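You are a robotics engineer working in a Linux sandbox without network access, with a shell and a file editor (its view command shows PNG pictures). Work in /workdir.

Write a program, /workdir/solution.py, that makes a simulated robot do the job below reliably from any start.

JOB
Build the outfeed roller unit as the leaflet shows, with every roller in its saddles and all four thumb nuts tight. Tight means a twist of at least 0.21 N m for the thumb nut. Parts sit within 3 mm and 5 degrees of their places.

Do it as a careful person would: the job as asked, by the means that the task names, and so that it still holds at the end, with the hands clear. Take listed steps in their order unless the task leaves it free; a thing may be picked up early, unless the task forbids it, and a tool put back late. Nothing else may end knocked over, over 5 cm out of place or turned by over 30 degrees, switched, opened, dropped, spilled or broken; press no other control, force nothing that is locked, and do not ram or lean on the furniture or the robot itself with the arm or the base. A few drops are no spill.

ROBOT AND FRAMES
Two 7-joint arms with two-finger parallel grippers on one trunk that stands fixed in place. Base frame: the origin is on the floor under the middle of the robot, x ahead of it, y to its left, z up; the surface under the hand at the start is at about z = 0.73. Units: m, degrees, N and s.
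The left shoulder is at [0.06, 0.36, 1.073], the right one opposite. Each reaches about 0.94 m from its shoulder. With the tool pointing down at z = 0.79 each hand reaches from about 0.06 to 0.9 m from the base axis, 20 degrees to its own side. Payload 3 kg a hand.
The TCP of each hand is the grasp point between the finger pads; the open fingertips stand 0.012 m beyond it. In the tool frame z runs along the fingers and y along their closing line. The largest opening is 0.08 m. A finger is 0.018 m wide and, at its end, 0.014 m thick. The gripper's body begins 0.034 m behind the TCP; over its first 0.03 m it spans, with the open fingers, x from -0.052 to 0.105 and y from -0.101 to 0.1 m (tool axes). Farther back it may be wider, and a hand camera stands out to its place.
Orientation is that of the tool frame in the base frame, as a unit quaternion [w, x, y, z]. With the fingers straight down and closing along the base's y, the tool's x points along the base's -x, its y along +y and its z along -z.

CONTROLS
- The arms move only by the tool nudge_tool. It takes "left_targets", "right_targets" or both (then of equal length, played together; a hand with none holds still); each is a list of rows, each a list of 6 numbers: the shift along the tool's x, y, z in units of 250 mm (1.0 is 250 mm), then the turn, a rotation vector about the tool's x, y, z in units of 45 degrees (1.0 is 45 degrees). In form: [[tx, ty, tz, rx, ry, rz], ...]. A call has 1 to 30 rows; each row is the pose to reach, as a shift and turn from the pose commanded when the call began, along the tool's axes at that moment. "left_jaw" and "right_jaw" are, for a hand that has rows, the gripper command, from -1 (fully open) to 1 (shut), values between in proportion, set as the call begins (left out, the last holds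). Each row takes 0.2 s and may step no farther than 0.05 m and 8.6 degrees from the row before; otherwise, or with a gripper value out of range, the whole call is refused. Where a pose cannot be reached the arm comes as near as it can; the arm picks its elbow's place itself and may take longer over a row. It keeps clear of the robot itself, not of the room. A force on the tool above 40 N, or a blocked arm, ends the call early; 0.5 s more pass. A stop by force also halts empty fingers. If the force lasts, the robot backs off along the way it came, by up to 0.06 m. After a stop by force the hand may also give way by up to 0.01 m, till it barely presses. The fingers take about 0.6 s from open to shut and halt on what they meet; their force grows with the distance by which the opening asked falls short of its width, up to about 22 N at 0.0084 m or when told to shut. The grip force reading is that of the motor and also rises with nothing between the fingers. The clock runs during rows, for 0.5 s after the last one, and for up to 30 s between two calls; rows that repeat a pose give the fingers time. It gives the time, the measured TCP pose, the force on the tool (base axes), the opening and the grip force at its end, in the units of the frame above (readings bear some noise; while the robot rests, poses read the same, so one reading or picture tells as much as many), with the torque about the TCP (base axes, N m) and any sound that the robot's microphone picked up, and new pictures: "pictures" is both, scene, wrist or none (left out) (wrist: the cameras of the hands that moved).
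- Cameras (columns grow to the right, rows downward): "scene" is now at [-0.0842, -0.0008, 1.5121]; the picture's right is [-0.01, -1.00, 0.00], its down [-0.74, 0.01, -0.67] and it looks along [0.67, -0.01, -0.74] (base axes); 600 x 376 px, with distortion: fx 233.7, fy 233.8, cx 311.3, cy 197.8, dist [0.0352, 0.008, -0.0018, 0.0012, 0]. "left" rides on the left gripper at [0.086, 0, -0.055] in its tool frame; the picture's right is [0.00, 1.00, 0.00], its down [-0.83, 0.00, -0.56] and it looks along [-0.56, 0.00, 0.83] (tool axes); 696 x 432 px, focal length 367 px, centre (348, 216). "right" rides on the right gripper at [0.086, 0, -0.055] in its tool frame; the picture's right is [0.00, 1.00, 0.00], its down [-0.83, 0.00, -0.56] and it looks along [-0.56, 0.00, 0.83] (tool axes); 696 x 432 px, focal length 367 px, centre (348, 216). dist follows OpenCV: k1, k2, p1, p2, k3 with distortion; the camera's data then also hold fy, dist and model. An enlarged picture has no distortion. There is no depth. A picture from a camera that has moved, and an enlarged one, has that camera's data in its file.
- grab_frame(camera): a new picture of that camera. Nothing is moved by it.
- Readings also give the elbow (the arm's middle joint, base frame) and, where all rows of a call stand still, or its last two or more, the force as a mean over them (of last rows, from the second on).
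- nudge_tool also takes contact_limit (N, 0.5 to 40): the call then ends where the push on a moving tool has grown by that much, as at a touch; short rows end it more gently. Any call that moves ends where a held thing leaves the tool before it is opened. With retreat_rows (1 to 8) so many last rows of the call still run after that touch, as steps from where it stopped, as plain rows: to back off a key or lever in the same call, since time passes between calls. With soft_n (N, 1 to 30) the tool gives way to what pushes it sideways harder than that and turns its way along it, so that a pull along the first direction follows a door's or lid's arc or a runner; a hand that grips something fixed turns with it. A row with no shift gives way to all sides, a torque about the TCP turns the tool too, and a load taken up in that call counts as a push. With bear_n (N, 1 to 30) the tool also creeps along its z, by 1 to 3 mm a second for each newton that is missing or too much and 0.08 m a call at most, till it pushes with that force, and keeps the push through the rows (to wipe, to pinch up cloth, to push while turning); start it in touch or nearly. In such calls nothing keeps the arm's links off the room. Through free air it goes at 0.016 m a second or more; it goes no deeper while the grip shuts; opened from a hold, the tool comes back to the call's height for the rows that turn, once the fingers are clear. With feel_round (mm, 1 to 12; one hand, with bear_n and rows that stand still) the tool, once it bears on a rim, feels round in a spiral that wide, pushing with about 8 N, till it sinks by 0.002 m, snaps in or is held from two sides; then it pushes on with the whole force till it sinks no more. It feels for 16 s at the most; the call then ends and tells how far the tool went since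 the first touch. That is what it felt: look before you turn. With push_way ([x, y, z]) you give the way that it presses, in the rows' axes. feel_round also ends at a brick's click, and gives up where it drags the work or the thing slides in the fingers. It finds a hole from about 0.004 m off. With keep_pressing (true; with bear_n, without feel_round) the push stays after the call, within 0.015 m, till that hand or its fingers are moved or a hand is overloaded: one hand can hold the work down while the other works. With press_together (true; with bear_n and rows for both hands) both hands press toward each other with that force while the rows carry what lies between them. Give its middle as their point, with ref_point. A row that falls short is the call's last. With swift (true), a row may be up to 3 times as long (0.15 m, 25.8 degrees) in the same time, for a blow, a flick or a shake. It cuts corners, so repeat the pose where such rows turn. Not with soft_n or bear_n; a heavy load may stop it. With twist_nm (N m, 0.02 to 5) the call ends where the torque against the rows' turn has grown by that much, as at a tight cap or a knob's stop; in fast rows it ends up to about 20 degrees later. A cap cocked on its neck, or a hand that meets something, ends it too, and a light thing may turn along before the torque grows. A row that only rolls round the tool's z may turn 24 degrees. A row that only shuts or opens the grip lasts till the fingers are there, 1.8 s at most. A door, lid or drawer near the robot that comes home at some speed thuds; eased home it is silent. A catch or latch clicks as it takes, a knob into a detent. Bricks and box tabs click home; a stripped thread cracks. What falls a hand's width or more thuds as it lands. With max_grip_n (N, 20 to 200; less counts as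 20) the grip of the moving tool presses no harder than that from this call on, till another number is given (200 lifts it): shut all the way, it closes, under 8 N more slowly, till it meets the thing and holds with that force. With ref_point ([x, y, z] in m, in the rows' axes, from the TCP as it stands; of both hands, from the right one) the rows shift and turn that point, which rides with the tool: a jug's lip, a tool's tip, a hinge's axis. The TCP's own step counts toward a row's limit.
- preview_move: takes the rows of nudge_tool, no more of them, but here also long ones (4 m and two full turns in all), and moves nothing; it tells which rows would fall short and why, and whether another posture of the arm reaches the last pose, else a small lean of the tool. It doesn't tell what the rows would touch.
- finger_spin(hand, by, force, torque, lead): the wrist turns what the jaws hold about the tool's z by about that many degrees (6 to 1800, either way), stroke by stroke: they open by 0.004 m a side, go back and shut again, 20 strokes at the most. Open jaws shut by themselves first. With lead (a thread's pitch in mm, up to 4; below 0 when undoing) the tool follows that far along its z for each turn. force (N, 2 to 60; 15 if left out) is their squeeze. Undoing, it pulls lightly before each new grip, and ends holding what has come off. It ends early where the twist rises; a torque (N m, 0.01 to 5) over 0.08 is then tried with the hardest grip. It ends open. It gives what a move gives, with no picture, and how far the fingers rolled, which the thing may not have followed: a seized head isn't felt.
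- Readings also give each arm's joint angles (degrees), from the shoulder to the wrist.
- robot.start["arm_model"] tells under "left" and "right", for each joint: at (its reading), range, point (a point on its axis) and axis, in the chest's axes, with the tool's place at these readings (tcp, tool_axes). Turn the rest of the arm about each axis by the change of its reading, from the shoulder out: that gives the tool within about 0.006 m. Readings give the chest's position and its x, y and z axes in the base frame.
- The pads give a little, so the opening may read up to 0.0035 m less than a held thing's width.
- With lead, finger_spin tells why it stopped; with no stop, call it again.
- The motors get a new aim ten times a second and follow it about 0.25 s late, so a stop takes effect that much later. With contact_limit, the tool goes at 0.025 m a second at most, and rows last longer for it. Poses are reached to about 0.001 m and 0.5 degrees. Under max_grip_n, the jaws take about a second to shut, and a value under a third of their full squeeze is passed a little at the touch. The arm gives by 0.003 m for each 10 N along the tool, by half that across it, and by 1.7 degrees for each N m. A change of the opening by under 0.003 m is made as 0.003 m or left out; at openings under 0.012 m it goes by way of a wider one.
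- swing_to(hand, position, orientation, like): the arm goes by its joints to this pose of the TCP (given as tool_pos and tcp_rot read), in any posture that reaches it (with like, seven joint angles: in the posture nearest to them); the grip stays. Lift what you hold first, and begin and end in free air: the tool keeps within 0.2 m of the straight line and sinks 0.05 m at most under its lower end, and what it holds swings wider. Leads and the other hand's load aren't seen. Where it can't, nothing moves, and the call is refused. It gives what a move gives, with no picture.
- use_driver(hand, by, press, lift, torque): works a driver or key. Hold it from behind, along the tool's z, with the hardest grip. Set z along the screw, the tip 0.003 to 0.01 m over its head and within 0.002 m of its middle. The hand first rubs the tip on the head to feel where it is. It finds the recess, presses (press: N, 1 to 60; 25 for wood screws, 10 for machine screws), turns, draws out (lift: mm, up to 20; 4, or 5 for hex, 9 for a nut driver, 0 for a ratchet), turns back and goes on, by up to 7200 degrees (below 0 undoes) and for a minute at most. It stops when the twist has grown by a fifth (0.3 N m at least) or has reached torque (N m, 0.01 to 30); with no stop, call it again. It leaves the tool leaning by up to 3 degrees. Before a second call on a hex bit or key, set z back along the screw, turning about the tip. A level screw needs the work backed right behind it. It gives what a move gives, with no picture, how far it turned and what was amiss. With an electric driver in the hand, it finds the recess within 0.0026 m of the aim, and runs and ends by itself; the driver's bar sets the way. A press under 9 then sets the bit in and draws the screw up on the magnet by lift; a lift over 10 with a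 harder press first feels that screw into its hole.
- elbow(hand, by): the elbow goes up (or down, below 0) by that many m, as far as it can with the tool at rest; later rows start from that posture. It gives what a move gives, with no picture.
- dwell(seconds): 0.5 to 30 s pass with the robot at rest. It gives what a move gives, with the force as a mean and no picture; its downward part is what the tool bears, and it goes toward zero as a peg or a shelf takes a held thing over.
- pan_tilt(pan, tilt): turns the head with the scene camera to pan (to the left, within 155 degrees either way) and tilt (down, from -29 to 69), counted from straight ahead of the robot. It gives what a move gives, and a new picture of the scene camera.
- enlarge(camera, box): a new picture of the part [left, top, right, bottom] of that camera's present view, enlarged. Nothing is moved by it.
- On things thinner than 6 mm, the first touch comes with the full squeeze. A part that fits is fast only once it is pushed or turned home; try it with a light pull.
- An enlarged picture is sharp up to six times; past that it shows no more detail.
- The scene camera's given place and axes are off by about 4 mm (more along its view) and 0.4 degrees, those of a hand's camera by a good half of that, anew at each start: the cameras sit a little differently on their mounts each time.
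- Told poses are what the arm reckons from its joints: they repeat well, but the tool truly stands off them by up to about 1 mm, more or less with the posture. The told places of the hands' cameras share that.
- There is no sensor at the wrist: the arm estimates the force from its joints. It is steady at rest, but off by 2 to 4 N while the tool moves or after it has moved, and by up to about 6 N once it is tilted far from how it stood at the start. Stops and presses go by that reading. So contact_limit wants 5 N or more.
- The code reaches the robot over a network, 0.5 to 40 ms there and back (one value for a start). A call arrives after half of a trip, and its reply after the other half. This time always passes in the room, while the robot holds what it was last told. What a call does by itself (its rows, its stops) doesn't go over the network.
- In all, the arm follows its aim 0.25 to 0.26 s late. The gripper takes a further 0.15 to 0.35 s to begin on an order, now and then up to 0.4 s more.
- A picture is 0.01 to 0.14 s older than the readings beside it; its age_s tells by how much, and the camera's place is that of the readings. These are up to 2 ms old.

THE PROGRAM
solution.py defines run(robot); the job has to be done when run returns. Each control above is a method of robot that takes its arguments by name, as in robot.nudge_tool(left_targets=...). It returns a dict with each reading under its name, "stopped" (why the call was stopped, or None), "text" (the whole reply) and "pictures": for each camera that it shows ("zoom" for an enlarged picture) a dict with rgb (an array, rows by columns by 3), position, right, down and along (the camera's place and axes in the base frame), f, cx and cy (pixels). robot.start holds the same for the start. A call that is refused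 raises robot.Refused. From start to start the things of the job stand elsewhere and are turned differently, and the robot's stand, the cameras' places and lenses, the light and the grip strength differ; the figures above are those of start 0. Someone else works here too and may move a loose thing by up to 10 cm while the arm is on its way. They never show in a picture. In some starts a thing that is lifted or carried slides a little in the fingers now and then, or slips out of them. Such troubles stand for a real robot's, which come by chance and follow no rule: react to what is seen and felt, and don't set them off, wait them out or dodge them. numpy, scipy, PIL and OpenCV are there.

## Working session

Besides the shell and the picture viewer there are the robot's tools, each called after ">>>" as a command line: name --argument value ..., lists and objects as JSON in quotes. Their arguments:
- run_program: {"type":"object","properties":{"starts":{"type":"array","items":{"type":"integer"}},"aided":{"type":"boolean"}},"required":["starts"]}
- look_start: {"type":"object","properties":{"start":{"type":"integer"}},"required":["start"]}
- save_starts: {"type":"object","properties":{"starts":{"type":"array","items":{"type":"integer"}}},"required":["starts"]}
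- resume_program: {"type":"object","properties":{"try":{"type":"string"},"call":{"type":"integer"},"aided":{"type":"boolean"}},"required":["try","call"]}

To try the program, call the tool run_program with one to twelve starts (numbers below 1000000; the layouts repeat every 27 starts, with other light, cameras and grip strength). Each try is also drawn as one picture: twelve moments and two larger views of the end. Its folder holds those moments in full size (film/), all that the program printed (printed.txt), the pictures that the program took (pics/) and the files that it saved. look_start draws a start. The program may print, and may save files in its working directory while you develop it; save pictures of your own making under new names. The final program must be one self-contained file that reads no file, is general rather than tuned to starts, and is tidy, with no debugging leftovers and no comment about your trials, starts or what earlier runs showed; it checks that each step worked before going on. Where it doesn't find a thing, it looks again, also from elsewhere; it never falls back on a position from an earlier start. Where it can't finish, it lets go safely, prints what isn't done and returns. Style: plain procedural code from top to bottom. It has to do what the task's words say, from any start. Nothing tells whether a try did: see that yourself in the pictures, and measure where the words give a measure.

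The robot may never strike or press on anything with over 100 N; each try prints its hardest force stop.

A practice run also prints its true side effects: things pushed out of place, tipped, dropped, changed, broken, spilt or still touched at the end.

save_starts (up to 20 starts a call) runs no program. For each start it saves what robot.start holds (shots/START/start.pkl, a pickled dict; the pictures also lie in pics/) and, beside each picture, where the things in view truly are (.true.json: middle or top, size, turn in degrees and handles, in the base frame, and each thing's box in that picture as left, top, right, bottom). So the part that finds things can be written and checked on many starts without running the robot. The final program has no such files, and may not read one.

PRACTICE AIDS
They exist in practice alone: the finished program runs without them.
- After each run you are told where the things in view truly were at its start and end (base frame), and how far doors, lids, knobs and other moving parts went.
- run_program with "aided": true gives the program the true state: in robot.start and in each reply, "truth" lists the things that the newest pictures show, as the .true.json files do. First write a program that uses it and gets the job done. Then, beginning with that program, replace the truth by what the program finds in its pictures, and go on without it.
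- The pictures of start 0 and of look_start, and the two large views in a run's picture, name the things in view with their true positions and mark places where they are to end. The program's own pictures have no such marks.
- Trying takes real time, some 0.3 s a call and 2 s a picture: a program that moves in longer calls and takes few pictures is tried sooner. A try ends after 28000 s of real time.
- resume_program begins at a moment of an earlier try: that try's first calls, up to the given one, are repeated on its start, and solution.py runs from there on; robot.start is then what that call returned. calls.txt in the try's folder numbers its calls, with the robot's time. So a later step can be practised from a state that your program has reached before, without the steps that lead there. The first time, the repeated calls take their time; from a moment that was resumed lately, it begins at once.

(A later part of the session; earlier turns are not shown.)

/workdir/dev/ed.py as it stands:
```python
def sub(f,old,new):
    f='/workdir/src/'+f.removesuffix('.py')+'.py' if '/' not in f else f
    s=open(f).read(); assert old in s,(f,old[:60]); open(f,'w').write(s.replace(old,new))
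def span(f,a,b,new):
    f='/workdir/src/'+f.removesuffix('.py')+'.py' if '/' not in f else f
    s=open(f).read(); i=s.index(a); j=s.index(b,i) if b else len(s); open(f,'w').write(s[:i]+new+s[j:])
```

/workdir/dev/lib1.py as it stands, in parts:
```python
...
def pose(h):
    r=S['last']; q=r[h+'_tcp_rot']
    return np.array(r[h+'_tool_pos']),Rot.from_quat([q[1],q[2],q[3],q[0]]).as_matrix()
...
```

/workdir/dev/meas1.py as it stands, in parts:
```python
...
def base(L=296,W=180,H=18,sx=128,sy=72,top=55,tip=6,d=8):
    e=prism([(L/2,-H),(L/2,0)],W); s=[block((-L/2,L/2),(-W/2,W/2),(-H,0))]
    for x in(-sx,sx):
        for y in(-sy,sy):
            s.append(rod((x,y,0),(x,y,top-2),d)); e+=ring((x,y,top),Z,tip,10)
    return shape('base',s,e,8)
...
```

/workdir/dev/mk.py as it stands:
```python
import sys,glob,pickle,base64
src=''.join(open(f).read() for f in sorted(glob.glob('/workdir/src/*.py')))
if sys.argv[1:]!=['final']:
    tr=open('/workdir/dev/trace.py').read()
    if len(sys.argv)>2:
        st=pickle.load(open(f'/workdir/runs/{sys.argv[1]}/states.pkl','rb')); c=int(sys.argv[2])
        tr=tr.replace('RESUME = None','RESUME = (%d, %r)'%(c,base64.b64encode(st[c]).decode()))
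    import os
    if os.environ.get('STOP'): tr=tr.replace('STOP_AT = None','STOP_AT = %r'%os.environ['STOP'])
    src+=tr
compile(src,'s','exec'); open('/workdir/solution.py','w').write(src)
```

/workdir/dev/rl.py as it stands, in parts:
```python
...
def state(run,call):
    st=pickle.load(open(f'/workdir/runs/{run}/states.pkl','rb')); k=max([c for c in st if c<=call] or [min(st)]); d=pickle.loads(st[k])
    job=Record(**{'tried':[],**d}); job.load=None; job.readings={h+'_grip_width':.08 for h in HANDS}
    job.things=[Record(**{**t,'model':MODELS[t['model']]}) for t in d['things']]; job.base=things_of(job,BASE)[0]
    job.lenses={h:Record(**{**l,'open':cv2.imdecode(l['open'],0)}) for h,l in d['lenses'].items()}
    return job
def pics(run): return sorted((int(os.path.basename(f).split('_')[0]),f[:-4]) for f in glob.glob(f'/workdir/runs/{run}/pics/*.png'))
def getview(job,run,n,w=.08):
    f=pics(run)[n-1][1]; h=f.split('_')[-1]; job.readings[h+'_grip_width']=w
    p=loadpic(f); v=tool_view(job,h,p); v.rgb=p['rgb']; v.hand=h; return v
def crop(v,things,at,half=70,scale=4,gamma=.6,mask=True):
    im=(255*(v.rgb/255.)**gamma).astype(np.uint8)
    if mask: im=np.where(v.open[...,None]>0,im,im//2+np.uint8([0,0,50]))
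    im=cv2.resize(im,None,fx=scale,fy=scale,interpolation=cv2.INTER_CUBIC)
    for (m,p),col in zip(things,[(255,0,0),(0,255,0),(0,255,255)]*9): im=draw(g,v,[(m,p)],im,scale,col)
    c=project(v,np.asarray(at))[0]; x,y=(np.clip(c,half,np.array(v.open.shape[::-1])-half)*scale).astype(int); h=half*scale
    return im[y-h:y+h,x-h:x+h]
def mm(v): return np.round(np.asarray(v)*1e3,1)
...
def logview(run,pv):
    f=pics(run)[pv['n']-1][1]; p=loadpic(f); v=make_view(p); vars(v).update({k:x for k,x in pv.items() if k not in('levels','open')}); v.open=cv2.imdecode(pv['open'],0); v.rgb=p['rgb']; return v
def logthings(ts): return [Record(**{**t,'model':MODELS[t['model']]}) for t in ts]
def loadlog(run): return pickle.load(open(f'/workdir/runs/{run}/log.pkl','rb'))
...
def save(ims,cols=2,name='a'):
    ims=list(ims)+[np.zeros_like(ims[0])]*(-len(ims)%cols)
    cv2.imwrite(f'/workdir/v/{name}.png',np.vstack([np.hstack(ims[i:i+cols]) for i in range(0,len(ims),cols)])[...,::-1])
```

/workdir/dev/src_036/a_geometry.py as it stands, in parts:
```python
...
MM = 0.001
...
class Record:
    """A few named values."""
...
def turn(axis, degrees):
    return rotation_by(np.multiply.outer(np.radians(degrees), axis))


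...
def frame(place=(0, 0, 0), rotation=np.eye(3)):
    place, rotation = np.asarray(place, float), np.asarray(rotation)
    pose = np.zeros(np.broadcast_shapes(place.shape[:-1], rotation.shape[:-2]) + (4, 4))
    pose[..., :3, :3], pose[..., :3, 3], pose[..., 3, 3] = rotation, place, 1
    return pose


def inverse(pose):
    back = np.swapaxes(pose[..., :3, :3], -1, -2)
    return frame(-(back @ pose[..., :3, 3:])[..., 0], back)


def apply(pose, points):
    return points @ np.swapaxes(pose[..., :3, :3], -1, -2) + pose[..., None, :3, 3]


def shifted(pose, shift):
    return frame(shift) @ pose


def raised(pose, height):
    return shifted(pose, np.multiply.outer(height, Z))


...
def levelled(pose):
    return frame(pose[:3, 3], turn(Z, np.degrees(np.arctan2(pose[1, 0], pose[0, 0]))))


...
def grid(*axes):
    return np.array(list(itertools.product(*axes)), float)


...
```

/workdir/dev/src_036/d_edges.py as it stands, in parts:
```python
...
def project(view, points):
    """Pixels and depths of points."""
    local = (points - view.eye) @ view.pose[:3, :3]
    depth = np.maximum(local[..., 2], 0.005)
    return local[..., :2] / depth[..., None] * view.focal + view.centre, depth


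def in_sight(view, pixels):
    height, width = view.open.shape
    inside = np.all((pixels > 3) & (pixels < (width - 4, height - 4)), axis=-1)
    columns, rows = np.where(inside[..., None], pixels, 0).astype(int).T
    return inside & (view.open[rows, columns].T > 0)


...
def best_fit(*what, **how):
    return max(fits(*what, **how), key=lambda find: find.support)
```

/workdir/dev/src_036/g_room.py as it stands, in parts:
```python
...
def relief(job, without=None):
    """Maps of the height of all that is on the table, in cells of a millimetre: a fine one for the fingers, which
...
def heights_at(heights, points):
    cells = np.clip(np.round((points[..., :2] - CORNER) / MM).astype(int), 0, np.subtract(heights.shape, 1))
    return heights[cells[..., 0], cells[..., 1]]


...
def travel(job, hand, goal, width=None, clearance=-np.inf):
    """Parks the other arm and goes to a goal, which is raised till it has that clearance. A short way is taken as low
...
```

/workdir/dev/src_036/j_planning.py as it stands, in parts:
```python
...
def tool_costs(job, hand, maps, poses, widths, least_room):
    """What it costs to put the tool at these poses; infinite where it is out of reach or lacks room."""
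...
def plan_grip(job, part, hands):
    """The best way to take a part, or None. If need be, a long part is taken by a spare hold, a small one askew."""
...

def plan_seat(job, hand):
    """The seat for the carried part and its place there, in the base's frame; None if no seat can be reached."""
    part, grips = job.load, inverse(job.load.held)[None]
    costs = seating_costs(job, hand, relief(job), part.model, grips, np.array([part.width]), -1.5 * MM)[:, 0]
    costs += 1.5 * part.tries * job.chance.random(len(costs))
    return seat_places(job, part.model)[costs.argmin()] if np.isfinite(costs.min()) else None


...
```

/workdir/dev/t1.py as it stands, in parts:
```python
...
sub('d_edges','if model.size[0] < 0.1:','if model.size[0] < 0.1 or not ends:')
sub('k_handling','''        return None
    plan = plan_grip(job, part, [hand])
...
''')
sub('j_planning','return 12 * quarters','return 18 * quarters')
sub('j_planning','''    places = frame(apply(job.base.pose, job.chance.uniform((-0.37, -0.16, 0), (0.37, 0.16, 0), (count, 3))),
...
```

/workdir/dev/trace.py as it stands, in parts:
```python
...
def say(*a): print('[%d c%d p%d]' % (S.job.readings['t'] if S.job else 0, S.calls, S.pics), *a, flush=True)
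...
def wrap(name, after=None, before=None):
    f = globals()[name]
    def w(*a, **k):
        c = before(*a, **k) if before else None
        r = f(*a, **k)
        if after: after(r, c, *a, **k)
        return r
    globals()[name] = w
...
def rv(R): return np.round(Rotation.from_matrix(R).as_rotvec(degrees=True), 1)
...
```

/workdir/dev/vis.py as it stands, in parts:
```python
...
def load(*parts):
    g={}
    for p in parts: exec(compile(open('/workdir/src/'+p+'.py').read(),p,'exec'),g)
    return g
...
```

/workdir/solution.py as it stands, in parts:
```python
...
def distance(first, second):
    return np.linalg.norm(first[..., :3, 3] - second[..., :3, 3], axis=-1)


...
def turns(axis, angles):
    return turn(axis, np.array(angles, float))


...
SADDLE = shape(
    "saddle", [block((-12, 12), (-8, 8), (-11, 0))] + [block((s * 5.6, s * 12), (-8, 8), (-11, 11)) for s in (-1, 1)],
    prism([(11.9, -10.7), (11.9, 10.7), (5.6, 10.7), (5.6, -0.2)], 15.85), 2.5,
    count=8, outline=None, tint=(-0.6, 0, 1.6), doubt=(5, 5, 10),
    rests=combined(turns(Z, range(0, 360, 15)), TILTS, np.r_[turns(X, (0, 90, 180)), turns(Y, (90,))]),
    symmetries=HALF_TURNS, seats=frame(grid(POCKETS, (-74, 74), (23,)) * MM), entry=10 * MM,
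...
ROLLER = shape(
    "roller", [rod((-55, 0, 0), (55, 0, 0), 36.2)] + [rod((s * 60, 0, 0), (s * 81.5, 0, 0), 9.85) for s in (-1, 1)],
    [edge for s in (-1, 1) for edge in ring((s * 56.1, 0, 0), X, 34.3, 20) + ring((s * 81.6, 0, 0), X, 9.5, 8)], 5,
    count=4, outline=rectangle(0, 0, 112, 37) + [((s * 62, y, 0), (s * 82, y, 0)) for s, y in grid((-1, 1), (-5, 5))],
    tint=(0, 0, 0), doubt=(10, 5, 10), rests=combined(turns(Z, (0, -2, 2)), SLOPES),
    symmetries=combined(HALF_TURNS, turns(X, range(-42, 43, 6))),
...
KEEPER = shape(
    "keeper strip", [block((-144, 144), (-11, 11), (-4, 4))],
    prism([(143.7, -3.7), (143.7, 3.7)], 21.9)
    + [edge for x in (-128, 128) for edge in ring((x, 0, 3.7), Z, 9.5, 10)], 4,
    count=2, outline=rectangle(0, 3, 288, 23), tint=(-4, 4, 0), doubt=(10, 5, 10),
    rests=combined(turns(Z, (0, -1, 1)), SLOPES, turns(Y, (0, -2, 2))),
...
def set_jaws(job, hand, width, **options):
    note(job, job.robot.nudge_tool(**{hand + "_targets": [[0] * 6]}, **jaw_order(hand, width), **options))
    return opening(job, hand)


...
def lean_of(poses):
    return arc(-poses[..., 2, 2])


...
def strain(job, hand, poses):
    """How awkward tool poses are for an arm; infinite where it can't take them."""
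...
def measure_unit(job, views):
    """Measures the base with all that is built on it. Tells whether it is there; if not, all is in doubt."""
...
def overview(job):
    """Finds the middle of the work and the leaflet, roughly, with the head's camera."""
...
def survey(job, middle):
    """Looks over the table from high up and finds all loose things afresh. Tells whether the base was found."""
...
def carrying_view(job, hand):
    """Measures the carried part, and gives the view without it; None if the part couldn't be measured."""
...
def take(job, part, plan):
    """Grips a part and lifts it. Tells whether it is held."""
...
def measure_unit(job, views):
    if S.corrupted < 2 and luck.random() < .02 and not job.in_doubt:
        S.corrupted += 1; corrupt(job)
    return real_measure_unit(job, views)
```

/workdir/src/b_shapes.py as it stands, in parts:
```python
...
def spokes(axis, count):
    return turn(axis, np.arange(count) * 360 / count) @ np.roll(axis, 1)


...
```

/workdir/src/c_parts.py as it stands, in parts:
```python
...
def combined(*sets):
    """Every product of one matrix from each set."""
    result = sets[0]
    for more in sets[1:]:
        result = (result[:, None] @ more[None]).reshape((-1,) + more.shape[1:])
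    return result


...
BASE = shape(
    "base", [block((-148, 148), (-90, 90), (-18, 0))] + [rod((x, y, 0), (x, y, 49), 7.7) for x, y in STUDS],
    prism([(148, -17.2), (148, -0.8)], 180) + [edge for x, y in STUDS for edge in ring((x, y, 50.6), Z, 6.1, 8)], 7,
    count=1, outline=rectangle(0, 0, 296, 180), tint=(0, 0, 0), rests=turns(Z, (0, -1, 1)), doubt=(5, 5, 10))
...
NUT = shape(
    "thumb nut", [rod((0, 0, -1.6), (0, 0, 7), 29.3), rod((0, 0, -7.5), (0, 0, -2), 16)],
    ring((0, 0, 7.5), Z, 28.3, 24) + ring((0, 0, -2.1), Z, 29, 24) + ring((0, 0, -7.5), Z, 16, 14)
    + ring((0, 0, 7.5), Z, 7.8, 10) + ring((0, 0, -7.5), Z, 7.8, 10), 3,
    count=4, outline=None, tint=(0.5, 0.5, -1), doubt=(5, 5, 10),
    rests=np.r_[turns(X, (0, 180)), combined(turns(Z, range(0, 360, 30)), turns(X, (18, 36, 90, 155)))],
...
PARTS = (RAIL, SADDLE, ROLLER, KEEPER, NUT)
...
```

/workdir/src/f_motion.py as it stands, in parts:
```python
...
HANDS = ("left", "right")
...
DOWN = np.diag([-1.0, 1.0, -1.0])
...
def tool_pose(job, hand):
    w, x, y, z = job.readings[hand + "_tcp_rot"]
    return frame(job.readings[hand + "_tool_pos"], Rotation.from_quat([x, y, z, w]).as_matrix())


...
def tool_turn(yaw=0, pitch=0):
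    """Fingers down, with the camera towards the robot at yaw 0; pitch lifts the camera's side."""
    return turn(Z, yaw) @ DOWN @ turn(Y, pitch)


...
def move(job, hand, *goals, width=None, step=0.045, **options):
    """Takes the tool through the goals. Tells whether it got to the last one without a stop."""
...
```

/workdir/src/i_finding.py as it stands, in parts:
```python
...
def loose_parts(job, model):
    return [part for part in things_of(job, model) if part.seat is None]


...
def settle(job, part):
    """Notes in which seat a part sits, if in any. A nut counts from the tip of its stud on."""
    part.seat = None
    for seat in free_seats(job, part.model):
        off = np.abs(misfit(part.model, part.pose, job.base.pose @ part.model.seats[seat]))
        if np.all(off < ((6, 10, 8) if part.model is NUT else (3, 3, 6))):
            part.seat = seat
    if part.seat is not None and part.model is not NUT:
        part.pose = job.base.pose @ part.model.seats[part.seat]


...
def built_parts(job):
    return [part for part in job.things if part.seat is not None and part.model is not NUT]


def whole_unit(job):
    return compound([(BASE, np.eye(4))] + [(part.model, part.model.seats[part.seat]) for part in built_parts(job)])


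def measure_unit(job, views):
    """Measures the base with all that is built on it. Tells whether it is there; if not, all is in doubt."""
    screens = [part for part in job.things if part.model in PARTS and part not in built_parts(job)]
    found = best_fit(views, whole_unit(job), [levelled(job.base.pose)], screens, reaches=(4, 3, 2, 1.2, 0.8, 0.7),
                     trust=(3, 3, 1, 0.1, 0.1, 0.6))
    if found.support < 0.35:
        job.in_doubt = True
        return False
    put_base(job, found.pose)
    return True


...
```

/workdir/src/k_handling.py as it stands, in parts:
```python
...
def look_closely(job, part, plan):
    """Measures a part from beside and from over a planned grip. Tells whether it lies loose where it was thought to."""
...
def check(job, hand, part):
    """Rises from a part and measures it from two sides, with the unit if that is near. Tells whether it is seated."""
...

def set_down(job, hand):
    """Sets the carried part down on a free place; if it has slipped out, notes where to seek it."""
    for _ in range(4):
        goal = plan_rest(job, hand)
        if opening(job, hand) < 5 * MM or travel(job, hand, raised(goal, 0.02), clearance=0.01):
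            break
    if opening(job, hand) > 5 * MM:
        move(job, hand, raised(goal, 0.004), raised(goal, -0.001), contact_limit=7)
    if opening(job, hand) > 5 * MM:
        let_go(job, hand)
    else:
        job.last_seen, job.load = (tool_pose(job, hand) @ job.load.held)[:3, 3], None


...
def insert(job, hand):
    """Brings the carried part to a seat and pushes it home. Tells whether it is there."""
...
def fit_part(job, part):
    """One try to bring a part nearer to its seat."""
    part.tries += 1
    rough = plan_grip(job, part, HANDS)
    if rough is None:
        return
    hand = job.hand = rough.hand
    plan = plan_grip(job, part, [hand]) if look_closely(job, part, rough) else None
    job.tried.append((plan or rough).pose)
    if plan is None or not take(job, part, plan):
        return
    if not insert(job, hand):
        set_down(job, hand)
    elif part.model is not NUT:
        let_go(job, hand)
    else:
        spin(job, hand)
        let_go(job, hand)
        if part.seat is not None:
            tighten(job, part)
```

```bash
cd /workdir; grep -A8 "CORRUPT" runs/037_start168/printed.txt | tail -9 | cut -c1-200; grep -n -B12 -A6 "held thing left" runs/037_start151/printed.txt | cut -c1-220; grep -h -A3 "sp.*\|err \[-3[23]" runs/037_start150/printed.txt | grep "err \[-3[23]" | cut -c1-220; cat dev/unit.py
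```

```text
[1390 c900 p332]   CORRUPT [17.9  1.1  0. ] [ 0.   0.  -2.9]
[1390 c900 p332]   unit True [-0.7  0.5  0.5] [0.0, -0.01, 0.14]
[1390 c900 p332]  found True seat None sup 0.71 moved [ -6.  -13.2  -6.3] 
[1390 c900 p332]  tighten None
[1390 c900 p332] == thumb nut try 1 at [692 239 807] up [ 0. -0.  1.] real 2509
[1398 c905 p334]  found True seat None sup 0.72 moved [ 0.7 -0.5  1.5] 
[1398 c905 p334]  grip left c2.3 w29+25 lean 0 held [ 0. -0. 10.]
[1403 c907 p334]    move left True err [ 0.3 -0.3  0. ] [0.  0.  0.1] goal [692 239 818] lean 0 [9.9, 36.7, 1.0, 105.4, -0.9, 38.0, -81.9]
[1404 c909 p334]    STOP nudge_tool stopped in row 2 (left hand): the held thing left the tool; the commanded pose is now the measured one
408-[1465 c849 p319]    move right True err [0.8 0.1 0.3] [ 0.3 -0.  -0. ] goal [688 -70 815] lean 0 [23.9, 44.1, 0.9, 92.0, -0.6, 43.8, -95.0]
409-[1474 c856 p319]    move right True err [ 0.2 -0.1  0. ] [ 0.1 -0.1  1.1] goal [689 -69 815] lean 0 [39.1, 45.6, -16.8, 91.8, 17.4, 44.7, -16.0]
410-[1474 c857 p319]    fast True [28.1, 28.6, 27.6, 28.8, 27.8, 28.3] [0.35, -0.08, 0.14, 0.03, -0.24, 0.28] -15.1
411-[1478 c862 p321]   unit True [ 0.6  0.1 -0.2] [0.0, 0.0, 0.0]
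412-[1478 c862 p321]  found True seat 0 sup 0.73 moved [-0.1  0.5  0.3] 
413-[1478 c862 p321]  tighten None
414-[1478 c862 p321] == thumb nut try 0 at [ 477 -188  744] up [-0.  0.  1.] real 2312
415-[1490 c869 p323]  found True seat None sup 0.74 moved [1.6 0.1 2.7] 
416-[1490 c869 p323]  grip left c2.3 w29+25 lean 0 held [ 0. -0. 10.]
417-[1494 c871 p323]    move left True err [ 0.1 -0.1 -0.2] [0.2 0.  0.1] goal [ 478 -188  757] lean 0 [53.6, 50.6, -1.1, 90.3, 1.4, 39.3, -17.7]
418-[1496 c873 p323]  take True
419-[1496 c874 p324]   load True w28.3 sup 0.56 d [ 0.1 -0.   0.2] [-0.   0.3 -0. ]
420:[1498 c876 p324]    STOP swing_to stopped (left hand): the held thing left the tool; the commanded pose is now the measured one
421-[1500 c876 p324]  insert False
422-[1500 c876 p324]  set_down None
423-[1534 c897 p329]  search_near None
424-[1606 c966 p373]  added thumb nut [617 -61 764] 0.76 
425-[1606 c966 p373]  search None
426-[1606 c966 p373] == thumb nut try 0 at [617 -61 764] up [0. 0. 1.] real 2462
[1825 c989 p354]    move left False err [-32.6  -9.8 -25.6] [-0.  -0.1  0. ] goal [840  53 897] lean 2 [16.7, 77.2, 23.9, 24.9, -22.9, 78.5, -194.5]
from rl import *
ims=[]
for run,n in zip(sys.argv[1::2],map(int,sys.argv[2::2])):
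  for kind,vs,ts,truth,k,h in loadlog(run):
    if kind=='unit' and vs[-1]['n']==n:
        T=logthings(ts); V=[logview(run,p) for p in vs]; base=[t for t in T if t.model is BASE][0]
        for VV in ([V[0]],[V[-1]],V):
            _,_,m,s,l=gather_edges(VV,BASE,base.pose,.9*MM,[t for t in T if t.model in PARTS]); a=agreement(m,s,.6*MM)
            print(run,len(VV),'long %d %.2f'%(l.sum(),a[l].mean()),'cross %d %.2f'%((~l).sum(),a[~l].mean()))
        for v in V:
            im=full(v,[(BASE,base.pose)],1); ims.append(np.where(v.open[...,None]>0,im,im//2+np.uint8([0,0,50])))
save(ims,2)
```

```bash
cd /workdir; cat > /tmp/t11.py <<'EOF'
import sys; sys.path.insert(0,'/workdir/dev')
from rl import *
run='037_start151'; job=state(run,966)
nut=loose_parts(job,NUT)[0]; print(mm(nut.pose[:3,3]),nut.pose[2,:3],nut.support, mm(apply(inverse(job.base.pose),nut.pose[None,:3,3])))
P=pics(run); idx=[i+1 for i,(c,f) in enumerate(P) if 'zoom' not in f][-300:]
n=[i for i in idx if 380<=i<=392]; print(n)
V=[getview(job,run,i) for i in n]
V=[v for v in V if in_sight(v,project(v,nut.pose[None,:3,3])[0]).all()][:6]
save([crop(v,[(NUT,nut.pose)],nut.pose[:3,3],100,2,mask=False) for v in V],3)
EOF
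./py /tmp/t11.py; grep -n "searched\|search\|added" runs/037_start151/printed.txt | tail -12 | cut -c1-150
```

```text
[617.  -61.6 764.3] [0.   0.02 1.  ] 0.7594786545413482 [[-119.7   -2.7    7.1]]
[]
381:[1251 c811 p309]  added thumb nut [ 750 -176  745] 0.70 
382:[1251 c811 p309]  added thumb nut [ 477 -188  745] 0.64 
423:[1534 c897 p329]  search_near None
424:[1606 c966 p373]  added thumb nut [617 -61 764] 0.76 
425:[1606 c966 p373]  search None
438:[1700 c1040 p421]  added thumb nut [617 -60 764] 0.76 
439:[1700 c1040 p421]  search None
452:[1788 c1114 p469]  added thumb nut [616 -61 764] 0.77 
453:[1788 c1114 p469]  search None
466:[1884 c1194 p521]  added thumb nut [618 -60 766] 0.66 
467:[1884 c1194 p521]  search NoneTraceback (most recent call last):
  File "/tmp/t11.py", line 9, in <module>
    save([crop(v,[(NUT,nut.pose)],nut.pose[:3,3],100,2,mask=False) for v in V],3)
    ~~~~^^^^^^^^^^^^^^^^^^^^^^^^^^^^^^^^^^^^^^^^^^^^^^^^^^^^^^^^^^^^^^^^^^^^^^^^^
  File "/workdir/dev/rl.py", line 34, in save
    ims=list(ims)+[np.zeros_like(ims[0])]*(-len(ims)%cols)
                                 ~~~^^^
IndexError: list index out of range
```

```bash
cd /workdir; cat > /tmp/t12.py <<'EOF'
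import sys; sys.path.insert(0,'/workdir/dev')
from rl import *
rng=np.random.default_rng(0); out=[]
for run in sys.argv[2:]:
  for kind,vs,ts,truth,k,h in loadlog(run):
    if kind=='unit' and rng.random()<.6:
        T=logthings(ts); V=[logview(run,p) for p in vs]
        job=Record(things=T,base=[t for t in T if t.model is BASE][0])
        screens=[p for p in T if p.model in PARTS and p not in built_parts(job)]; W=whole_unit(job)
        f=lambda p: best_fit(V,W,[p],screens,reaches=(4,3,2,1.2,.8,.7),trust=(3,3,1,.1,.1,.6))
        good=f(levelled(job.base.pose)); bad=[]
        for i in range(2):
            a=rng.uniform(0,360); b=f(good.pose@frame(turn(Z,a)@X*rng.uniform(.008,.04),turn(Z,rng.uniform(-4,4))))
            at=apply(inverse(good.pose),V[-1].tool[None,:3,3])*(1,1,0)
            bad.append((b.support,np.linalg.norm(apply(b.pose,at)-apply(good.pose,at))))
        out.append((run,vs[-1]['n'],len(V),len(built_parts(job)),good.support,bad))
pickle.dump(out,open(sys.argv[1],'wb'))
EOF
(./py /tmp/t12.py /tmp/ua.pkl 037_start149 037_start157 036_start140 036_start135 & ./py /tmp/t12.py /tmp/ub.pkl 036_start136 036_start138 036_start139 036_start142; wait); cat > /tmp/t13.py <<'EOF'
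import pickle,numpy as np
o=pickle.load(open('/tmp/ua.pkl','rb'))+pickle.load(open('/tmp/ub.pkl','rb'))
for lo,hi in ((0,0),(1,1),(2,9),(10,13),(14,16)):
    s=np.array([x[4] for x in o if lo<=x[3]<=hi]); b=np.array([q[0] for x in o if lo<=x[3]<=hi for q in x[5] if q[1]>.004])
    print(lo,hi,len(s),'good',np.percentile(s,(0,2,10,50)).round(2),'bad',len(b),np.percentile(b,(50,80,90,97,100)).round(2))
EOF
python3 /tmp/t13.py
```

```text
0 0 16 good [0.58 0.6  0.72 0.82] bad 32 [0.22 0.27 0.31 0.36 0.37]
1 1 20 good [0.66 0.66 0.68 0.73] bad 40 [0.26 0.29 0.33 0.35 0.38]
2 9 122 good [0.57 0.6  0.64 0.73] bad 242 [0.24 0.29 0.31 0.35 0.42]
10 13 53 good [0.51 0.61 0.65 0.69] bad 105 [0.25 0.29 0.32 0.36 0.41]
14 16 152 good [0.52 0.57 0.61 0.68] bad 300 [0.24 0.29 0.33 0.38 0.45]
```

```bash
cd /workdir; sed -i 's/for i in range(2):/for i in range(0):/; s/rng.random()<.6/True/' /tmp/t12.py; (./py /tmp/t12.py /tmp/ua.pkl 037_start153 037_start164 037_start152 037_start156 035_start123 036_start143 036_start144 & ./py /tmp/t12.py /tmp/ub.pkl 037_start155 037_start159 036_start146 036_start147 035_start122 035_start132 035_start118 036_start140; wait); cat > /tmp/t13.py <<'EOF'
import pickle,numpy as np
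o=pickle.load(open('/tmp/ua.pkl','rb'))+pickle.load(open('/tmp/ub.pkl','rb'))
for r in sorted({x[0] for x in o}):
    s=sorted((round(x[4],2),x[1],x[2],x[3]) for x in o if x[0]==r)
    print(r,len(s),[(float(a),b,c,d) for a,b,c,d in s[:5]],np.median([x[0] for x in s]))
EOF
python3 /tmp/t13.py
```

```text
035_start118 77 [(0.46, 88, 1, 2), (0.59, 76, 2, 1), (0.59, 162, 1, 10), (0.6, 163, 2, 10), (0.62, 253, 2, 14)] 0.69
035_start122 75 [(0.54, 207, 1, 15), (0.56, 208, 2, 15), (0.56, 212, 2, 15), (0.59, 224, 2, 16), (0.6, 138, 1, 7)] 0.71
035_start123 84 [(0.53, 220, 2, 15), (0.54, 225, 2, 15), (0.55, 219, 1, 15), (0.57, 147, 2, 7), (0.57, 229, 1, 16)] 0.675
035_start132 76 [(0.56, 279, 2, 16), (0.57, 275, 2, 16), (0.58, 198, 2, 14), (0.58, 277, 2, 16), (0.59, 170, 2, 11)] 0.68
036_start140 73 [(0.0, 70, 2, 0), (0.58, 65, 1, 0), (0.58, 236, 2, 16), (0.59, 66, 2, 0), (0.6, 235, 1, 16)] 0.7
036_start143 75 [(0.63, 104, 2, 4), (0.63, 198, 1, 15), (0.63, 199, 2, 15), (0.64, 205, 2, 15), (0.64, 210, 2, 16)] 0.7
036_start144 80 [(0.57, 70, 1, 1), (0.59, 216, 1, 12), (0.6, 217, 2, 12), (0.6, 241, 1, 15), (0.6, 242, 2, 15)] 0.7
036_start146 72 [(0.56, 184, 1, 14), (0.56, 198, 2, 15), (0.59, 185, 2, 14), (0.6, 203, 2, 16), (0.6, 224, 2, 16)] 0.71
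036_start147 74 [(0.61, 153, 2, 10), (0.62, 127, 2, 7), (0.64, 174, 2, 11), (0.65, 208, 2, 15), (0.65, 216, 2, 16)] 0.69
037_start152 74 [(0.15, 83, 1, 2), (0.23, 85, 2, 2), (0.6, 294, 2, 15), (0.61, 289, 1, 15), (0.64, 248, 1, 10)] 0.74
037_start153 75 [(0.16, 379, 2, 16), (0.25, 234, 2, 12), (0.54, 335, 2, 14), (0.56, 61, 1, 0), (0.56, 330, 1, 14)] 0.67
037_start155 74 [(0.21, 74, 2, 0), (0.58, 249, 1, 11), (0.59, 296, 2, 15), (0.6, 257, 1, 12), (0.61, 363, 2, 16)] 0.675
037_start156 78 [(0.28, 122, 2, 6), (0.51, 289, 1, 15), (0.54, 296, 2, 15), (0.55, 344, 1, 16), (0.55, 345, 2, 16)] 0.7
037_start159 72 [(0.29, 215, 1, 15), (0.31, 324, 2, 16), (0.51, 111, 1, 5), (0.59, 158, 2, 9), (0.6, 278, 2, 15)] 0.7
037_start164 79 [(0.23, 416, 2, 16), (0.25, 149, 2, 7), (0.27, 147, 1, 7), (0.58, 299, 1, 14), (0.58, 304, 2, 14)] 0.7
```

```bash
cd /workdir; grep -c "grip None" runs/0[23]*_start*/printed.txt | grep -v ":0"; for r in $(ls runs | grep -E "^03[2-7]"); do python3 dev/brief.py $r 2>/dev/null | grep -A1 "nut.*held thing left" | grep -v "^--" | cut -c1-60 | awk -v r=$r '{printf "%s | ", $0} END{if(NR)print r}'; done | cut -c1-330; ls runs | grep -cE "^03[2-7]"
```

```text
runs/023_start27/printed.txt:6
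runs/023_start36/printed.txt:6
runs/025_start37/printed.txt:3
runs/030_start64/printed.txt:3
runs/030_start91/printed.txt:3
runs/034_start14/printed.txt:30
runs/034_start15/printed.txt:6
runs/034_start24/printed.txt:24
runs/037_start151/printed.txt:24
c667 nut (749,-197,740) u0.8 r c11.7 w29+25 l13 STOP[nudge_t | c702 nut (749,-196,739) r c12.6 w29+7 l10 noseat noins:p176  | 032_start55
c235 nut (632,-132,746) l c2.3 w29+25 l0 STOP[swing_to stopp | c276 nut (627,-102,747) l c11.2 w29+25 l13 STOP[nudge_tool s | c318 nut (624,-106,747) l c12.4 w29+25 l15 noseat noins:p128 | 033_start55
c286 nut (421,-89,741) u0.7 l c6.1 w29+25 l43 STOP[nudge_too | c324 nut (420,-88,738) l c11.1 w29+25 l6 noseat noins:p123 d | c347 nut#1 (581,-138,745) l c2.3 w29+25 l0 STOP[nudge_tool s | c378 nut (578,-138,746) +nut LOST:p136 notake:p136 searched | 033_start87
c753 nut (609,-292,747) r c2.3 w29+25 l0 STOP[nudge_tool sto | c901 nut (548,-354,747) r c2.3 w29+25 l0 STOP[swing_to stopp | c997 nut (898,-369,744) u0.8 r c18.3 w29+25 l20 noseat noins | 034_start15
c541 nut (674,-120,746) l c4.2 w29+25 l0 noseat noins:p202 S | c764 nut (478,-188,746) l c2.3 w29+25 l0 noseat noins:p253 d | 034_start16
c754 nut#1 (614,-184,746) r c2.3 w29+25 l0 STOP[swing_to sto | c790 nut (710,-113,746) r c10.0 w29+25 l8 noseat noins:p293  | c879 nut (746,-193,745) r c2.3 w29+25 l0 STOP[nudge_tool sto | c974 nut (666,-351,738) r c9.5 w29+25 l10 STOP[nudge_tool st | c1089 nut (669,-350,739) u0.8 r c11.2 w29+25 l14 noseat noin | 034_start22
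c915 nut#2 (594,189,746) l c5.0 w29+25 l0 noseat noins:p298  | c955 nut (643,220,746) u-1.0 l c35.4 w29+25 l45 noseat noins | 035_start123
c792 nut#1 (518,-224,746) l c2.3 w29+25 l0 STOP[nudge_tool s | The roller unit is built and its thumb nuts are tight. | 035_start132
c739 nut#2 (627,-56,807) r c2.9 w29+25 l0 noseat noins:p248  | c774 nut (615,-77,807) r c2.1 w29+25 l0 noseat noins:p257 ST | c817 nut (774,-181,747) r c2.3 w29+25 l0 e(0,0,7) notake:p26 | 036_start137
c742 nut (795,-133,745) r c2.8 w29+25 l0 STOP[nudge_tool sto | c840 nut (849,-136,739) u0.7 r c14.9 w29+25 l14 noseat noins | c861 nut#1 (849,-131,739) u0.7 r c15.5 w29+25 l18 STOP[nudge | c901 nut (742,-355,736) r c2.3 w29+25 l0 sp1070 S3 sp1110 S3 | 036_start140
c589 nut (609,-293,744) r c2.3 w29+25 l0 STOP[nudge_tool sto | c743 nut (547,-355,745) r c2.3 w29+25 l0 sp1060 S3 sp1110 S3 | 037_start150
c862 nut (477,-188,744) l c2.3 w29+25 l0 STOP[swing_to stopp | c966 nut (617,-61,764) NOGRIP | 037_start151
c1076 nut (906,-281,743) u-0.0 r c31.3 w29+25 l22 noseat noi | c1115 nut (681,-151,744) u-1.0 r c35.5 w29+25 l45 noseat noi | 037_start164
c900 nut#1 (692,239,807) l c2.3 w29+25 l0 STOP[nudge_tool st | c930 nut (689,242,807) l c2.3 w29+25 l0 STOP[nudge_tool stop | c965 nut (687,243,807) l c2.3 w29+25 l0 STOP[nudge_tool stop | c1000 nut (685,244,807) l c2.6 w29+25 l0 STOP[nudge_tool sto | c1035 nut (684,245,807) l c3.0 w29+25 l0 STOP[nudge_tool sto | c1070 nut (684,
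46
```

```bash
cd /workdir; cat > /tmp/e5.py <<'EOF'
import sys; sys.path.insert(0,'/workdir/dev')
from ed import *
sub('i_finding','if found.support < 0.35:\n        job.in_doubt','if found.support < 0.42:\n        job.in_doubt')
sub('i_finding','''    """Notes in which seat a part sits, if in any. A nut counts from the tip of its stud on."""
    part.seat = None
''','''    """Notes in which seat a part sits, if in any. A nut counts from the tip of its stud on. Where a part seems to
    have left its seat, it may be the unit that has moved."""
    was_seated, part.seat = part.seat is not None, None
''')
sub('i_finding','''    if part.seat is not None and part.model is not NUT:
        part.pose = job.base.pose @ part.model.seats[part.seat]
''','''    if part.seat is None:
        job.in_doubt |= was_seated
    elif part.model is not NUT:
        part.pose = job.base.pose @ part.model.seats[part.seat]
''')
sub('j_planning','def plan_seat(job, hand):','''def plan_drag(job, part, hands):
    """Where the shut fingers can press on a part, and the way to draw it that gains it most room without running it
    into something; None if there is no such way."""
    maps, body = relief(job, part), apply(part.pose, part.model.points)
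    gaps = cv2.distanceTransform(np.uint8(maps.fine < body[:, 2].min() + 5 * MM), cv2.DIST_L2, 5)
    ways = np.concatenate([length * spokes(Z, 16) for length in (0.02, 0.035, 0.05)])
    room = heights_at(gaps, body + (ways[:, None] * np.linspace(0, 1, 8)[:, None])[:, :, None])
    gains = np.minimum(room[:, -1], 40).mean(1) + job.chance.random(len(ways))
    gains[np.diff((room == 0).sum(2)).max(1) > 0] = 0
    spots = part.pose[:3, 3] + grid(range(-8, 9, 2), range(-8, 9, 2), (0,)) * MM
    spots[:, 2] = heights_at(relief(Record(floor=job.floor, things=[part])).fine, spots) + 0.012
    poses = combined(frame(spots), frame(rotation=tool_turn(np.arange(0, 360, 15))))
    way, plans = ways[gains.argmax()], []
    for hand in hands:
        costs = np.max([tool_costs(job, hand, maps, shifted(poses, share * way), 0, 0) for share in (0, 0.5, 1)], 0)
        costs += np.linalg.norm((poses - part.pose)[:, :2, 3], axis=1) / 0.004
        if gains.max() > 0 and np.isfinite(costs.min()):
            plans.append(Record(hand=hand, pose=poses[costs.argmin()], way=way, cost=costs.min()))
    return min(plans, key=lambda plan: plan.cost, default=None)


def plan_seat(job, hand):''')
sub('k_handling','def set_down(job, hand):','''def drag(job, part):
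    """Draws a part that can't be gripped out into the open, with the shut fingers pressing on its top."""
    rough = plan_drag(job, part, HANDS)
    if rough is None:
        return
    hand = job.hand = rough.hand
    plan = plan_drag(job, part, [hand]) if look_closely(job, part, rough) else None
    if plan is None or plan_grip(job, part, HANDS) or not travel(job, hand, raised(plan.pose, 0.03), 0):
        return
    move(job, hand, raised(plan.pose, 0.004), raised(plan.pose, -0.004), contact_limit=7)
    pressing = raised(tool_pose(job, hand), -2 * MM)
    move(job, hand, pressing, shifted(pressing, plan.way), step=0.004)
    part.pose = shifted(part.pose, plan.way)
    check(job, hand, part)


def set_down(job, hand):''')
sub('k_handling','''    if rough is None:
        return
    hand = job.hand = rough.hand
    plan = plan_grip(''','''    if rough is None:
        drag(job, part)
        return
    hand = job.hand = rough.hand
    plan = plan_grip(''')
EOF
python3 /tmp/e5.py; cat >> dev/trace.py <<'EOF'
wrap('plan_drag', lambda p, c, job, part, hands: say(' dragplan', p and '%s c%.1f off %s way %s' % (p.hand, p.cost, mm((p.pose - part.pose)[:3, 3]), mm(p.way))))
EOF
sed -i "s/'tried':\[\],/'tried':[],'in_doubt':False,/" dev/rl.py
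cat > /tmp/t14.py <<'EOF'
import sys; sys.path.insert(0,'/workdir/dev')
from rl import *
import time
for run,call,model in (('037_start151',966,NUT),('037_start151',1194,NUT),('034_start24',9999,None),('034_start14',9999,None)):
    job=state(run,call)
    for part in [p for m in PARTS for p in loose_parts(job,m) if (m is model or model is None and p.tries>2)]:
        t=time.time(); p=plan_drag(job,part,HANDS)
        print(run,part.model.name,mm(part.pose[:3,3]),plan_grip(job,part,HANDS) is not None,p and (p.hand,p.cost,mm((p.pose-part.pose)[:3,3]),rv(p.pose[:3,:3]@DOWN),mm(p.way)),time.time()-t)
EOF
./py /tmp/t14.py; ls dev/h_*; cat dev/h_nut*.py | head -40
```

```text
037_start151 thumb nut [617.  -61.6 764.3] False ('left', np.float64(0.957256617682388), array([ 0. , -2. , 19.1]), array([ -0.,  -0., -90.]), array([ -0., -50.,   0.])) 2.8491923809051514
037_start151 thumb nut [618. -60. 766.] False ('left', np.float64(1.2153552703959296), array([ 0. , -4. , 18.9]), array([ -0.,  -0., -90.]), array([ -0., -50.,   0.])) 2.802053689956665
034_start24 roller [734.2 384.7 755. ] True ('left', np.float64(1.0288331815280184e-07), array([ 0. ,  0. , 29.7]), array([  -0.,   -0., -120.]), array([32.3, 13.4,  0. ])) 1.760716438293457
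034_start14 roller [739.8 308.5 755.2] True ('left', np.float64(8.007215606858591e-08), array([ 0. ,  0. , 29.8]), array([ 0.,  0., 30.]), array([32.3, 13.4,  0. ])) 2.1189517974853516
dev/h_keeper.py
dev/h_roller.py
dev/h_shift.py
dev/h_spin.py
dev/h_twist.pycat: 'dev/h_nut*.py': No such file or directory
```

```bash
cd /workdir; cat > dev/h_drag.py <<'EOF'

def put_nut(job, along):
    for nut in sorted(loose_parts(job, NUT), key=lambda n: (-round(n.pose[2, 2], 1), distance(n.pose, job.base.pose)))[:3]:
        rough = plan_grip(job, nut, HANDS)
        if rough is None or lean_of(rough.pose) > 3: continue
        hand = job.hand = rough.hand
        plan = plan_grip(job, nut, [hand]) if look_closely(job, nut, rough) else None
        if plan is None or not take(job, nut, plan): continue
        carrying_view(job, hand)
        goals = job.base.pose @ frame(np.array([(s * along, 0, 7.5) for s in (-1, 1)]) * MM)
        goals = combined(goals, frame(rotation=turns(Z, (90, 270)))) @ frame(rotation=DOWN) @ frame(-nut.held[:3, 3])
        goal = goals[strain(job, hand, goals).argmin()]
        travel(job, hand, raised(goal, .05))
        far = carrying_view(job, hand)
        if far is None: set_down(job, hand); continue
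        old = job.base.pose; measure_unit(job, [far]); goal = job.base.pose @ inverse(old) @ goal
        move(job, hand, raised(goal, .004)); move(job, hand, raised(goal, -.001), contact_limit=7)
        part, pose = job.load, tool_pose(job, hand)
        set_jaws(job, hand, part.width + .008); part.pose, job.load = pose @ part.held, None; job.things.append(part); check(job, hand, part)
        say('PUT', mm(apply(inverse(job.base.pose), part.pose[None, :3, 3])))
        return part
def forced_drag(job, part):
    keep = plan_grip; globals()['plan_grip'] = lambda *a: None
    before = part.pose; say('== forced', part.model.name, 'try 0 at', mm(before[:3, 3]).astype(int), 'up', before[2, :3].round(1))
    drag(job, part); globals()['plan_grip'] = keep
    say('DRAGGED', part.model.name, part in job.things, mm((part.pose - before)[:3, 3]), part.pose[2, :3].round(2))
wrap('move', lambda r, c, job, h, *a, **k: k.get('step') == .004 and say('   dragforce', r, job.readings[h + '_contact_force']))
EOF
cat > /tmp/hq.py <<'EOF'
def build(job):
    survey(job, overview(job))
    nut = put_nut(job, 125)
    if nut:
        job.things.append(Record(model=ROLLER, pose=min(job.base.pose @ ROLLER.seats, key=lambda p: distance(p, nut.pose)), seat=None, tries=0, support=1))
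        forced_drag(job, nut); job.things = [t for t in job.things if not (t.model is ROLLER and t.support == 1)]
    for model in (NUT, SADDLE, KEEPER, ROLLER):
        forced_drag(job, max(loose_parts(job, model), key=lambda p: -p.pose[2, 3] if model is not NUT else p.pose[2, 3] * (p is not nut)))
EOF
python3 dev/mk.py; cat dev/h_drag.py /tmp/hq.py >> solution.py; python3 -c "import ast;ast.parse(open('solution.py').read())"
```

```text
(no output)
```

>>> run_program --starts '[151,149,152]'

```text
start 151: the program ran to its end; ended at 256 s after 183 calls; force stops 0; side effects: none; picture: runs/038_start151/film.png
truly, at the start (base frame, m): side rail middle [0.481, 0.06, 0.756], turned -90.0 degrees; keeper strip middle [0.61, -0.252, 0.753], turned 0.0 degrees; side rail middle [0.755, 0.06, 0.756], turned -90.0 degrees; keeper strip middle [0.61, -0.307, 0.753], turned 0.0 degrees; nylon saddle middle [0.412, -0.01, 0.741], turned -93.0 degrees; nylon saddle middle [0.439, -0.081, 0.75], turned 123.0 degrees; nylon saddle middle [0.44, -0.352, 0.745], turned -90.0 degrees; nylon saddle middle [0.637, -0.363, 0.738], turned 157.0 degrees; nylon saddle middle [0.537, -0.359, 0.741], turned 70.0 degrees; nylon saddle middle [0.619, -0.152, 0.75], turned -88.0 degrees; nylon saddle middle [0.575, -0.137, 0.75], turned 5.0 degrees; nylon saddle middle [0.417, -0.208, 0.745], turned -32.0 degrees; steel roller middle [0.445, 0.346, 0.757], turned -178.0 degrees; steel roller middle [0.555, 0.341, 0.759], turned 0.0 degrees; steel roller middle [0.625, 0.341, 0.759], turned 0.0 degrees; steel roller middle [0.783, 0.369, 0.757], turned -49.0 degrees
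truly, at the end (base frame, m): side rail middle [0.481, 0.06, 0.756], turned -90.0 degrees; keeper strip middle [0.61, -0.252, 0.753], turned 0.0 degrees; side rail middle [0.755, 0.06, 0.756], turned -90.0 degrees; keeper strip middle [0.641, -0.344, 0.74], turned 0.0 degrees; nylon saddle middle [0.412, -0.01, 0.741], turned -93.0 degrees; nylon saddle middle [0.439, -0.081, 0.75], turned 123.0 degrees; nylon saddle middle [0.44, -0.352, 0.745], turned -90.0 degrees; nylon saddle middle [0.637, -0.413, 0.738], turned 157.0 degrees; nylon saddle middle [0.538, -0.37, 0.741], turned 84.0 degrees; nylon saddle middle [0.619, -0.152, 0.75], turned -88.0 degrees; nylon saddle middle [0.575, -0.137, 0.75], turned 5.0 degrees; nylon saddle middle [0.416, -0.207, 0.745], turned -32.0 degrees; steel roller middle [0.443, 0.355, 0.757], turned -178.0 degrees; steel roller middle [0.555, 0.341, 0.759], turned 0.0 degrees; steel roller middle [0.625, 0.341, 0.759], turned 0.0 degrees; steel roller middle [0.783, 0.369, 0.757], turned -49.0 degrees

start 149: the program ran to its end; ended at 257 s after 189 calls; force stops 1, the hardest at 40 N; side effects: or saddle2 on the floor; picture: runs/038_start149/film.png
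truly, at the start (base frame, m): side rail middle [0.481, -0.04, 0.756], turned -90.0 degrees; keeper strip middle [0.61, -0.352, 0.753], turned 0.0 degrees; side rail middle [0.755, -0.04, 0.756], turned -90.0 degrees; keeper strip middle [0.61, -0.407, 0.753], turned 0.0 degrees; nylon saddle middle [0.646, -0.454, 0.741], turned -172.0 degrees; nylon saddle middle [0.612, -0.274, 0.75], turned 12.0 degrees; nylon saddle middle [0.411, 0.028, 0.738], turned -136.0 degrees; nylon saddle middle [0.78, -0.361, 0.75], turned 108.0 degrees; nylon saddle middle [0.574, -0.456, 0.745], turned 117.0 degrees; nylon saddle middle [0.441, -0.171, 0.75], turned 175.0 degrees; nylon saddle middle [0.609, -0.234, 0.75], turned 124.0 degrees; nylon saddle middle [0.44, -0.113, 0.75], turned -98.0 degrees; steel roller middle [0.485, 0.241, 0.759], turned 0.0 degrees; steel roller middle [0.555, 0.241, 0.759], turned 0.0 degrees; steel roller middle [0.625, 0.241, 0.759], turned 0.0 degrees; steel roller middle [0.739, 0.308, 0.757], turned 167.0 degrees
truly, at the end (base frame, m): side rail middle [0.481, -0.04, 0.756], turned -90.0 degrees; keeper strip middle [0.61, -0.352, 0.753], turned 0.0 degrees; side rail middle [0.755, -0.04, 0.756], turned -90.0 degrees; keeper strip middle [0.593, -0.415, 0.753], turned 0.0 degrees; nylon saddle middle [0.646, -0.454, 0.741], turned -172.0 degrees; nylon saddle middle [0.612, -0.274, 0.75], turned 12.0 degrees; nylon saddle middle [0.446, -0.486, 0.011], turned -154.0 degrees; nylon saddle middle [0.78, -0.361, 0.75], turned 108.0 degrees; nylon saddle middle [0.576, -0.456, 0.744], turned 117.0 degrees; nylon saddle middle [0.441, -0.171, 0.75], turned 176.0 degrees; nylon saddle middle [0.609, -0.234, 0.75], turned 124.0 degrees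; nylon saddle middle [0.44, -0.113, 0.75], turned -98.0 degrees; steel roller middle [0.485, 0.241, 0.759], turned 0.0 degrees; steel roller middle [0.555, 0.241, 0.759], turned 0.0 degrees; steel roller middle [0.625, 0.241, 0.759], turned 0.0 degrees; steel roller middle [0.745, 0.299, 0.757], turned 166.0 degrees

start 152: the program ran to its end; ended at 220 s after 175 calls; force stops 1, the hardest at 40 N; side effects: none; picture: runs/038_start152/film.png
truly, at the start (base frame, m): side rail middle [0.481, -0.04, 0.756], turned -90.0 degrees; keeper strip middle [0.61, -0.352, 0.753], turned 0.0 degrees; side rail middle [0.755, -0.04, 0.756], turned -90.0 degrees; keeper strip middle [0.61, -0.407, 0.753], turned 0.0 degrees; nylon saddle middle [0.407, -0.367, 0.738], turned -117.0 degrees; nylon saddle middle [0.416, -0.327, 0.741], turned -65.0 degrees; nylon saddle middle [0.439, -0.104, 0.75], turned 74.0 degrees; nylon saddle middle [0.818, -0.149, 0.738], turned -76.0 degrees; nylon saddle middle [0.615, -0.245, 0.75], turned 141.0 degrees; nylon saddle middle [0.486, -0.276, 0.75], turned 56.0 degrees; nylon saddle middle [0.8, -0.196, 0.741], turned 84.0 degrees; nylon saddle middle [0.621, -0.293, 0.75], turned -90.0 degrees; steel roller middle [0.485, 0.241, 0.759], turned 0.0 degrees; steel roller middle [0.555, 0.241, 0.759], turned 0.0 degrees; steel roller middle [0.625, 0.241, 0.759], turned 0.0 degrees; steel roller middle [0.768, 0.293, 0.757], turned 178.0 degrees
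truly, at the end (base frame, m): side rail middle [0.481, -0.04, 0.756], turned -90.0 degrees; keeper strip middle [0.579, -0.338, 0.753], turned 0.0 degrees; side rail middle [0.755, -0.04, 0.756], turned -90.0 degrees; keeper strip middle [0.61, -0.407, 0.753], turned 0.0 degrees; nylon saddle middle [0.407, -0.367, 0.738], turned -117.0 degrees; nylon saddle middle [0.416, -0.327, 0.741], turned -65.0 degrees; nylon saddle middle [0.439, -0.104, 0.75], turned 74.0 degrees; nylon saddle middle [0.818, -0.149, 0.738], turned -76.0 degrees; nylon saddle middle [0.615, -0.245, 0.75], turned 141.0 degrees; nylon saddle middle [0.486, -0.276, 0.75], turned 56.0 degrees; nylon saddle middle [0.621, -0.293, 0.75], turned -90.0 degrees; steel roller middle [0.485, 0.241, 0.759], turned 0.0 degrees; steel roller middle [0.555, 0.241, 0.759], turned 0.0 degrees; steel roller middle [0.625, 0.241, 0.759], turned 0.0 degrees; steel roller middle [0.767, 0.298, 0.757], turned 178.0 degrees; thumb nut middle [0.611, 0.103, 0.764], turned 110.0 degrees
```

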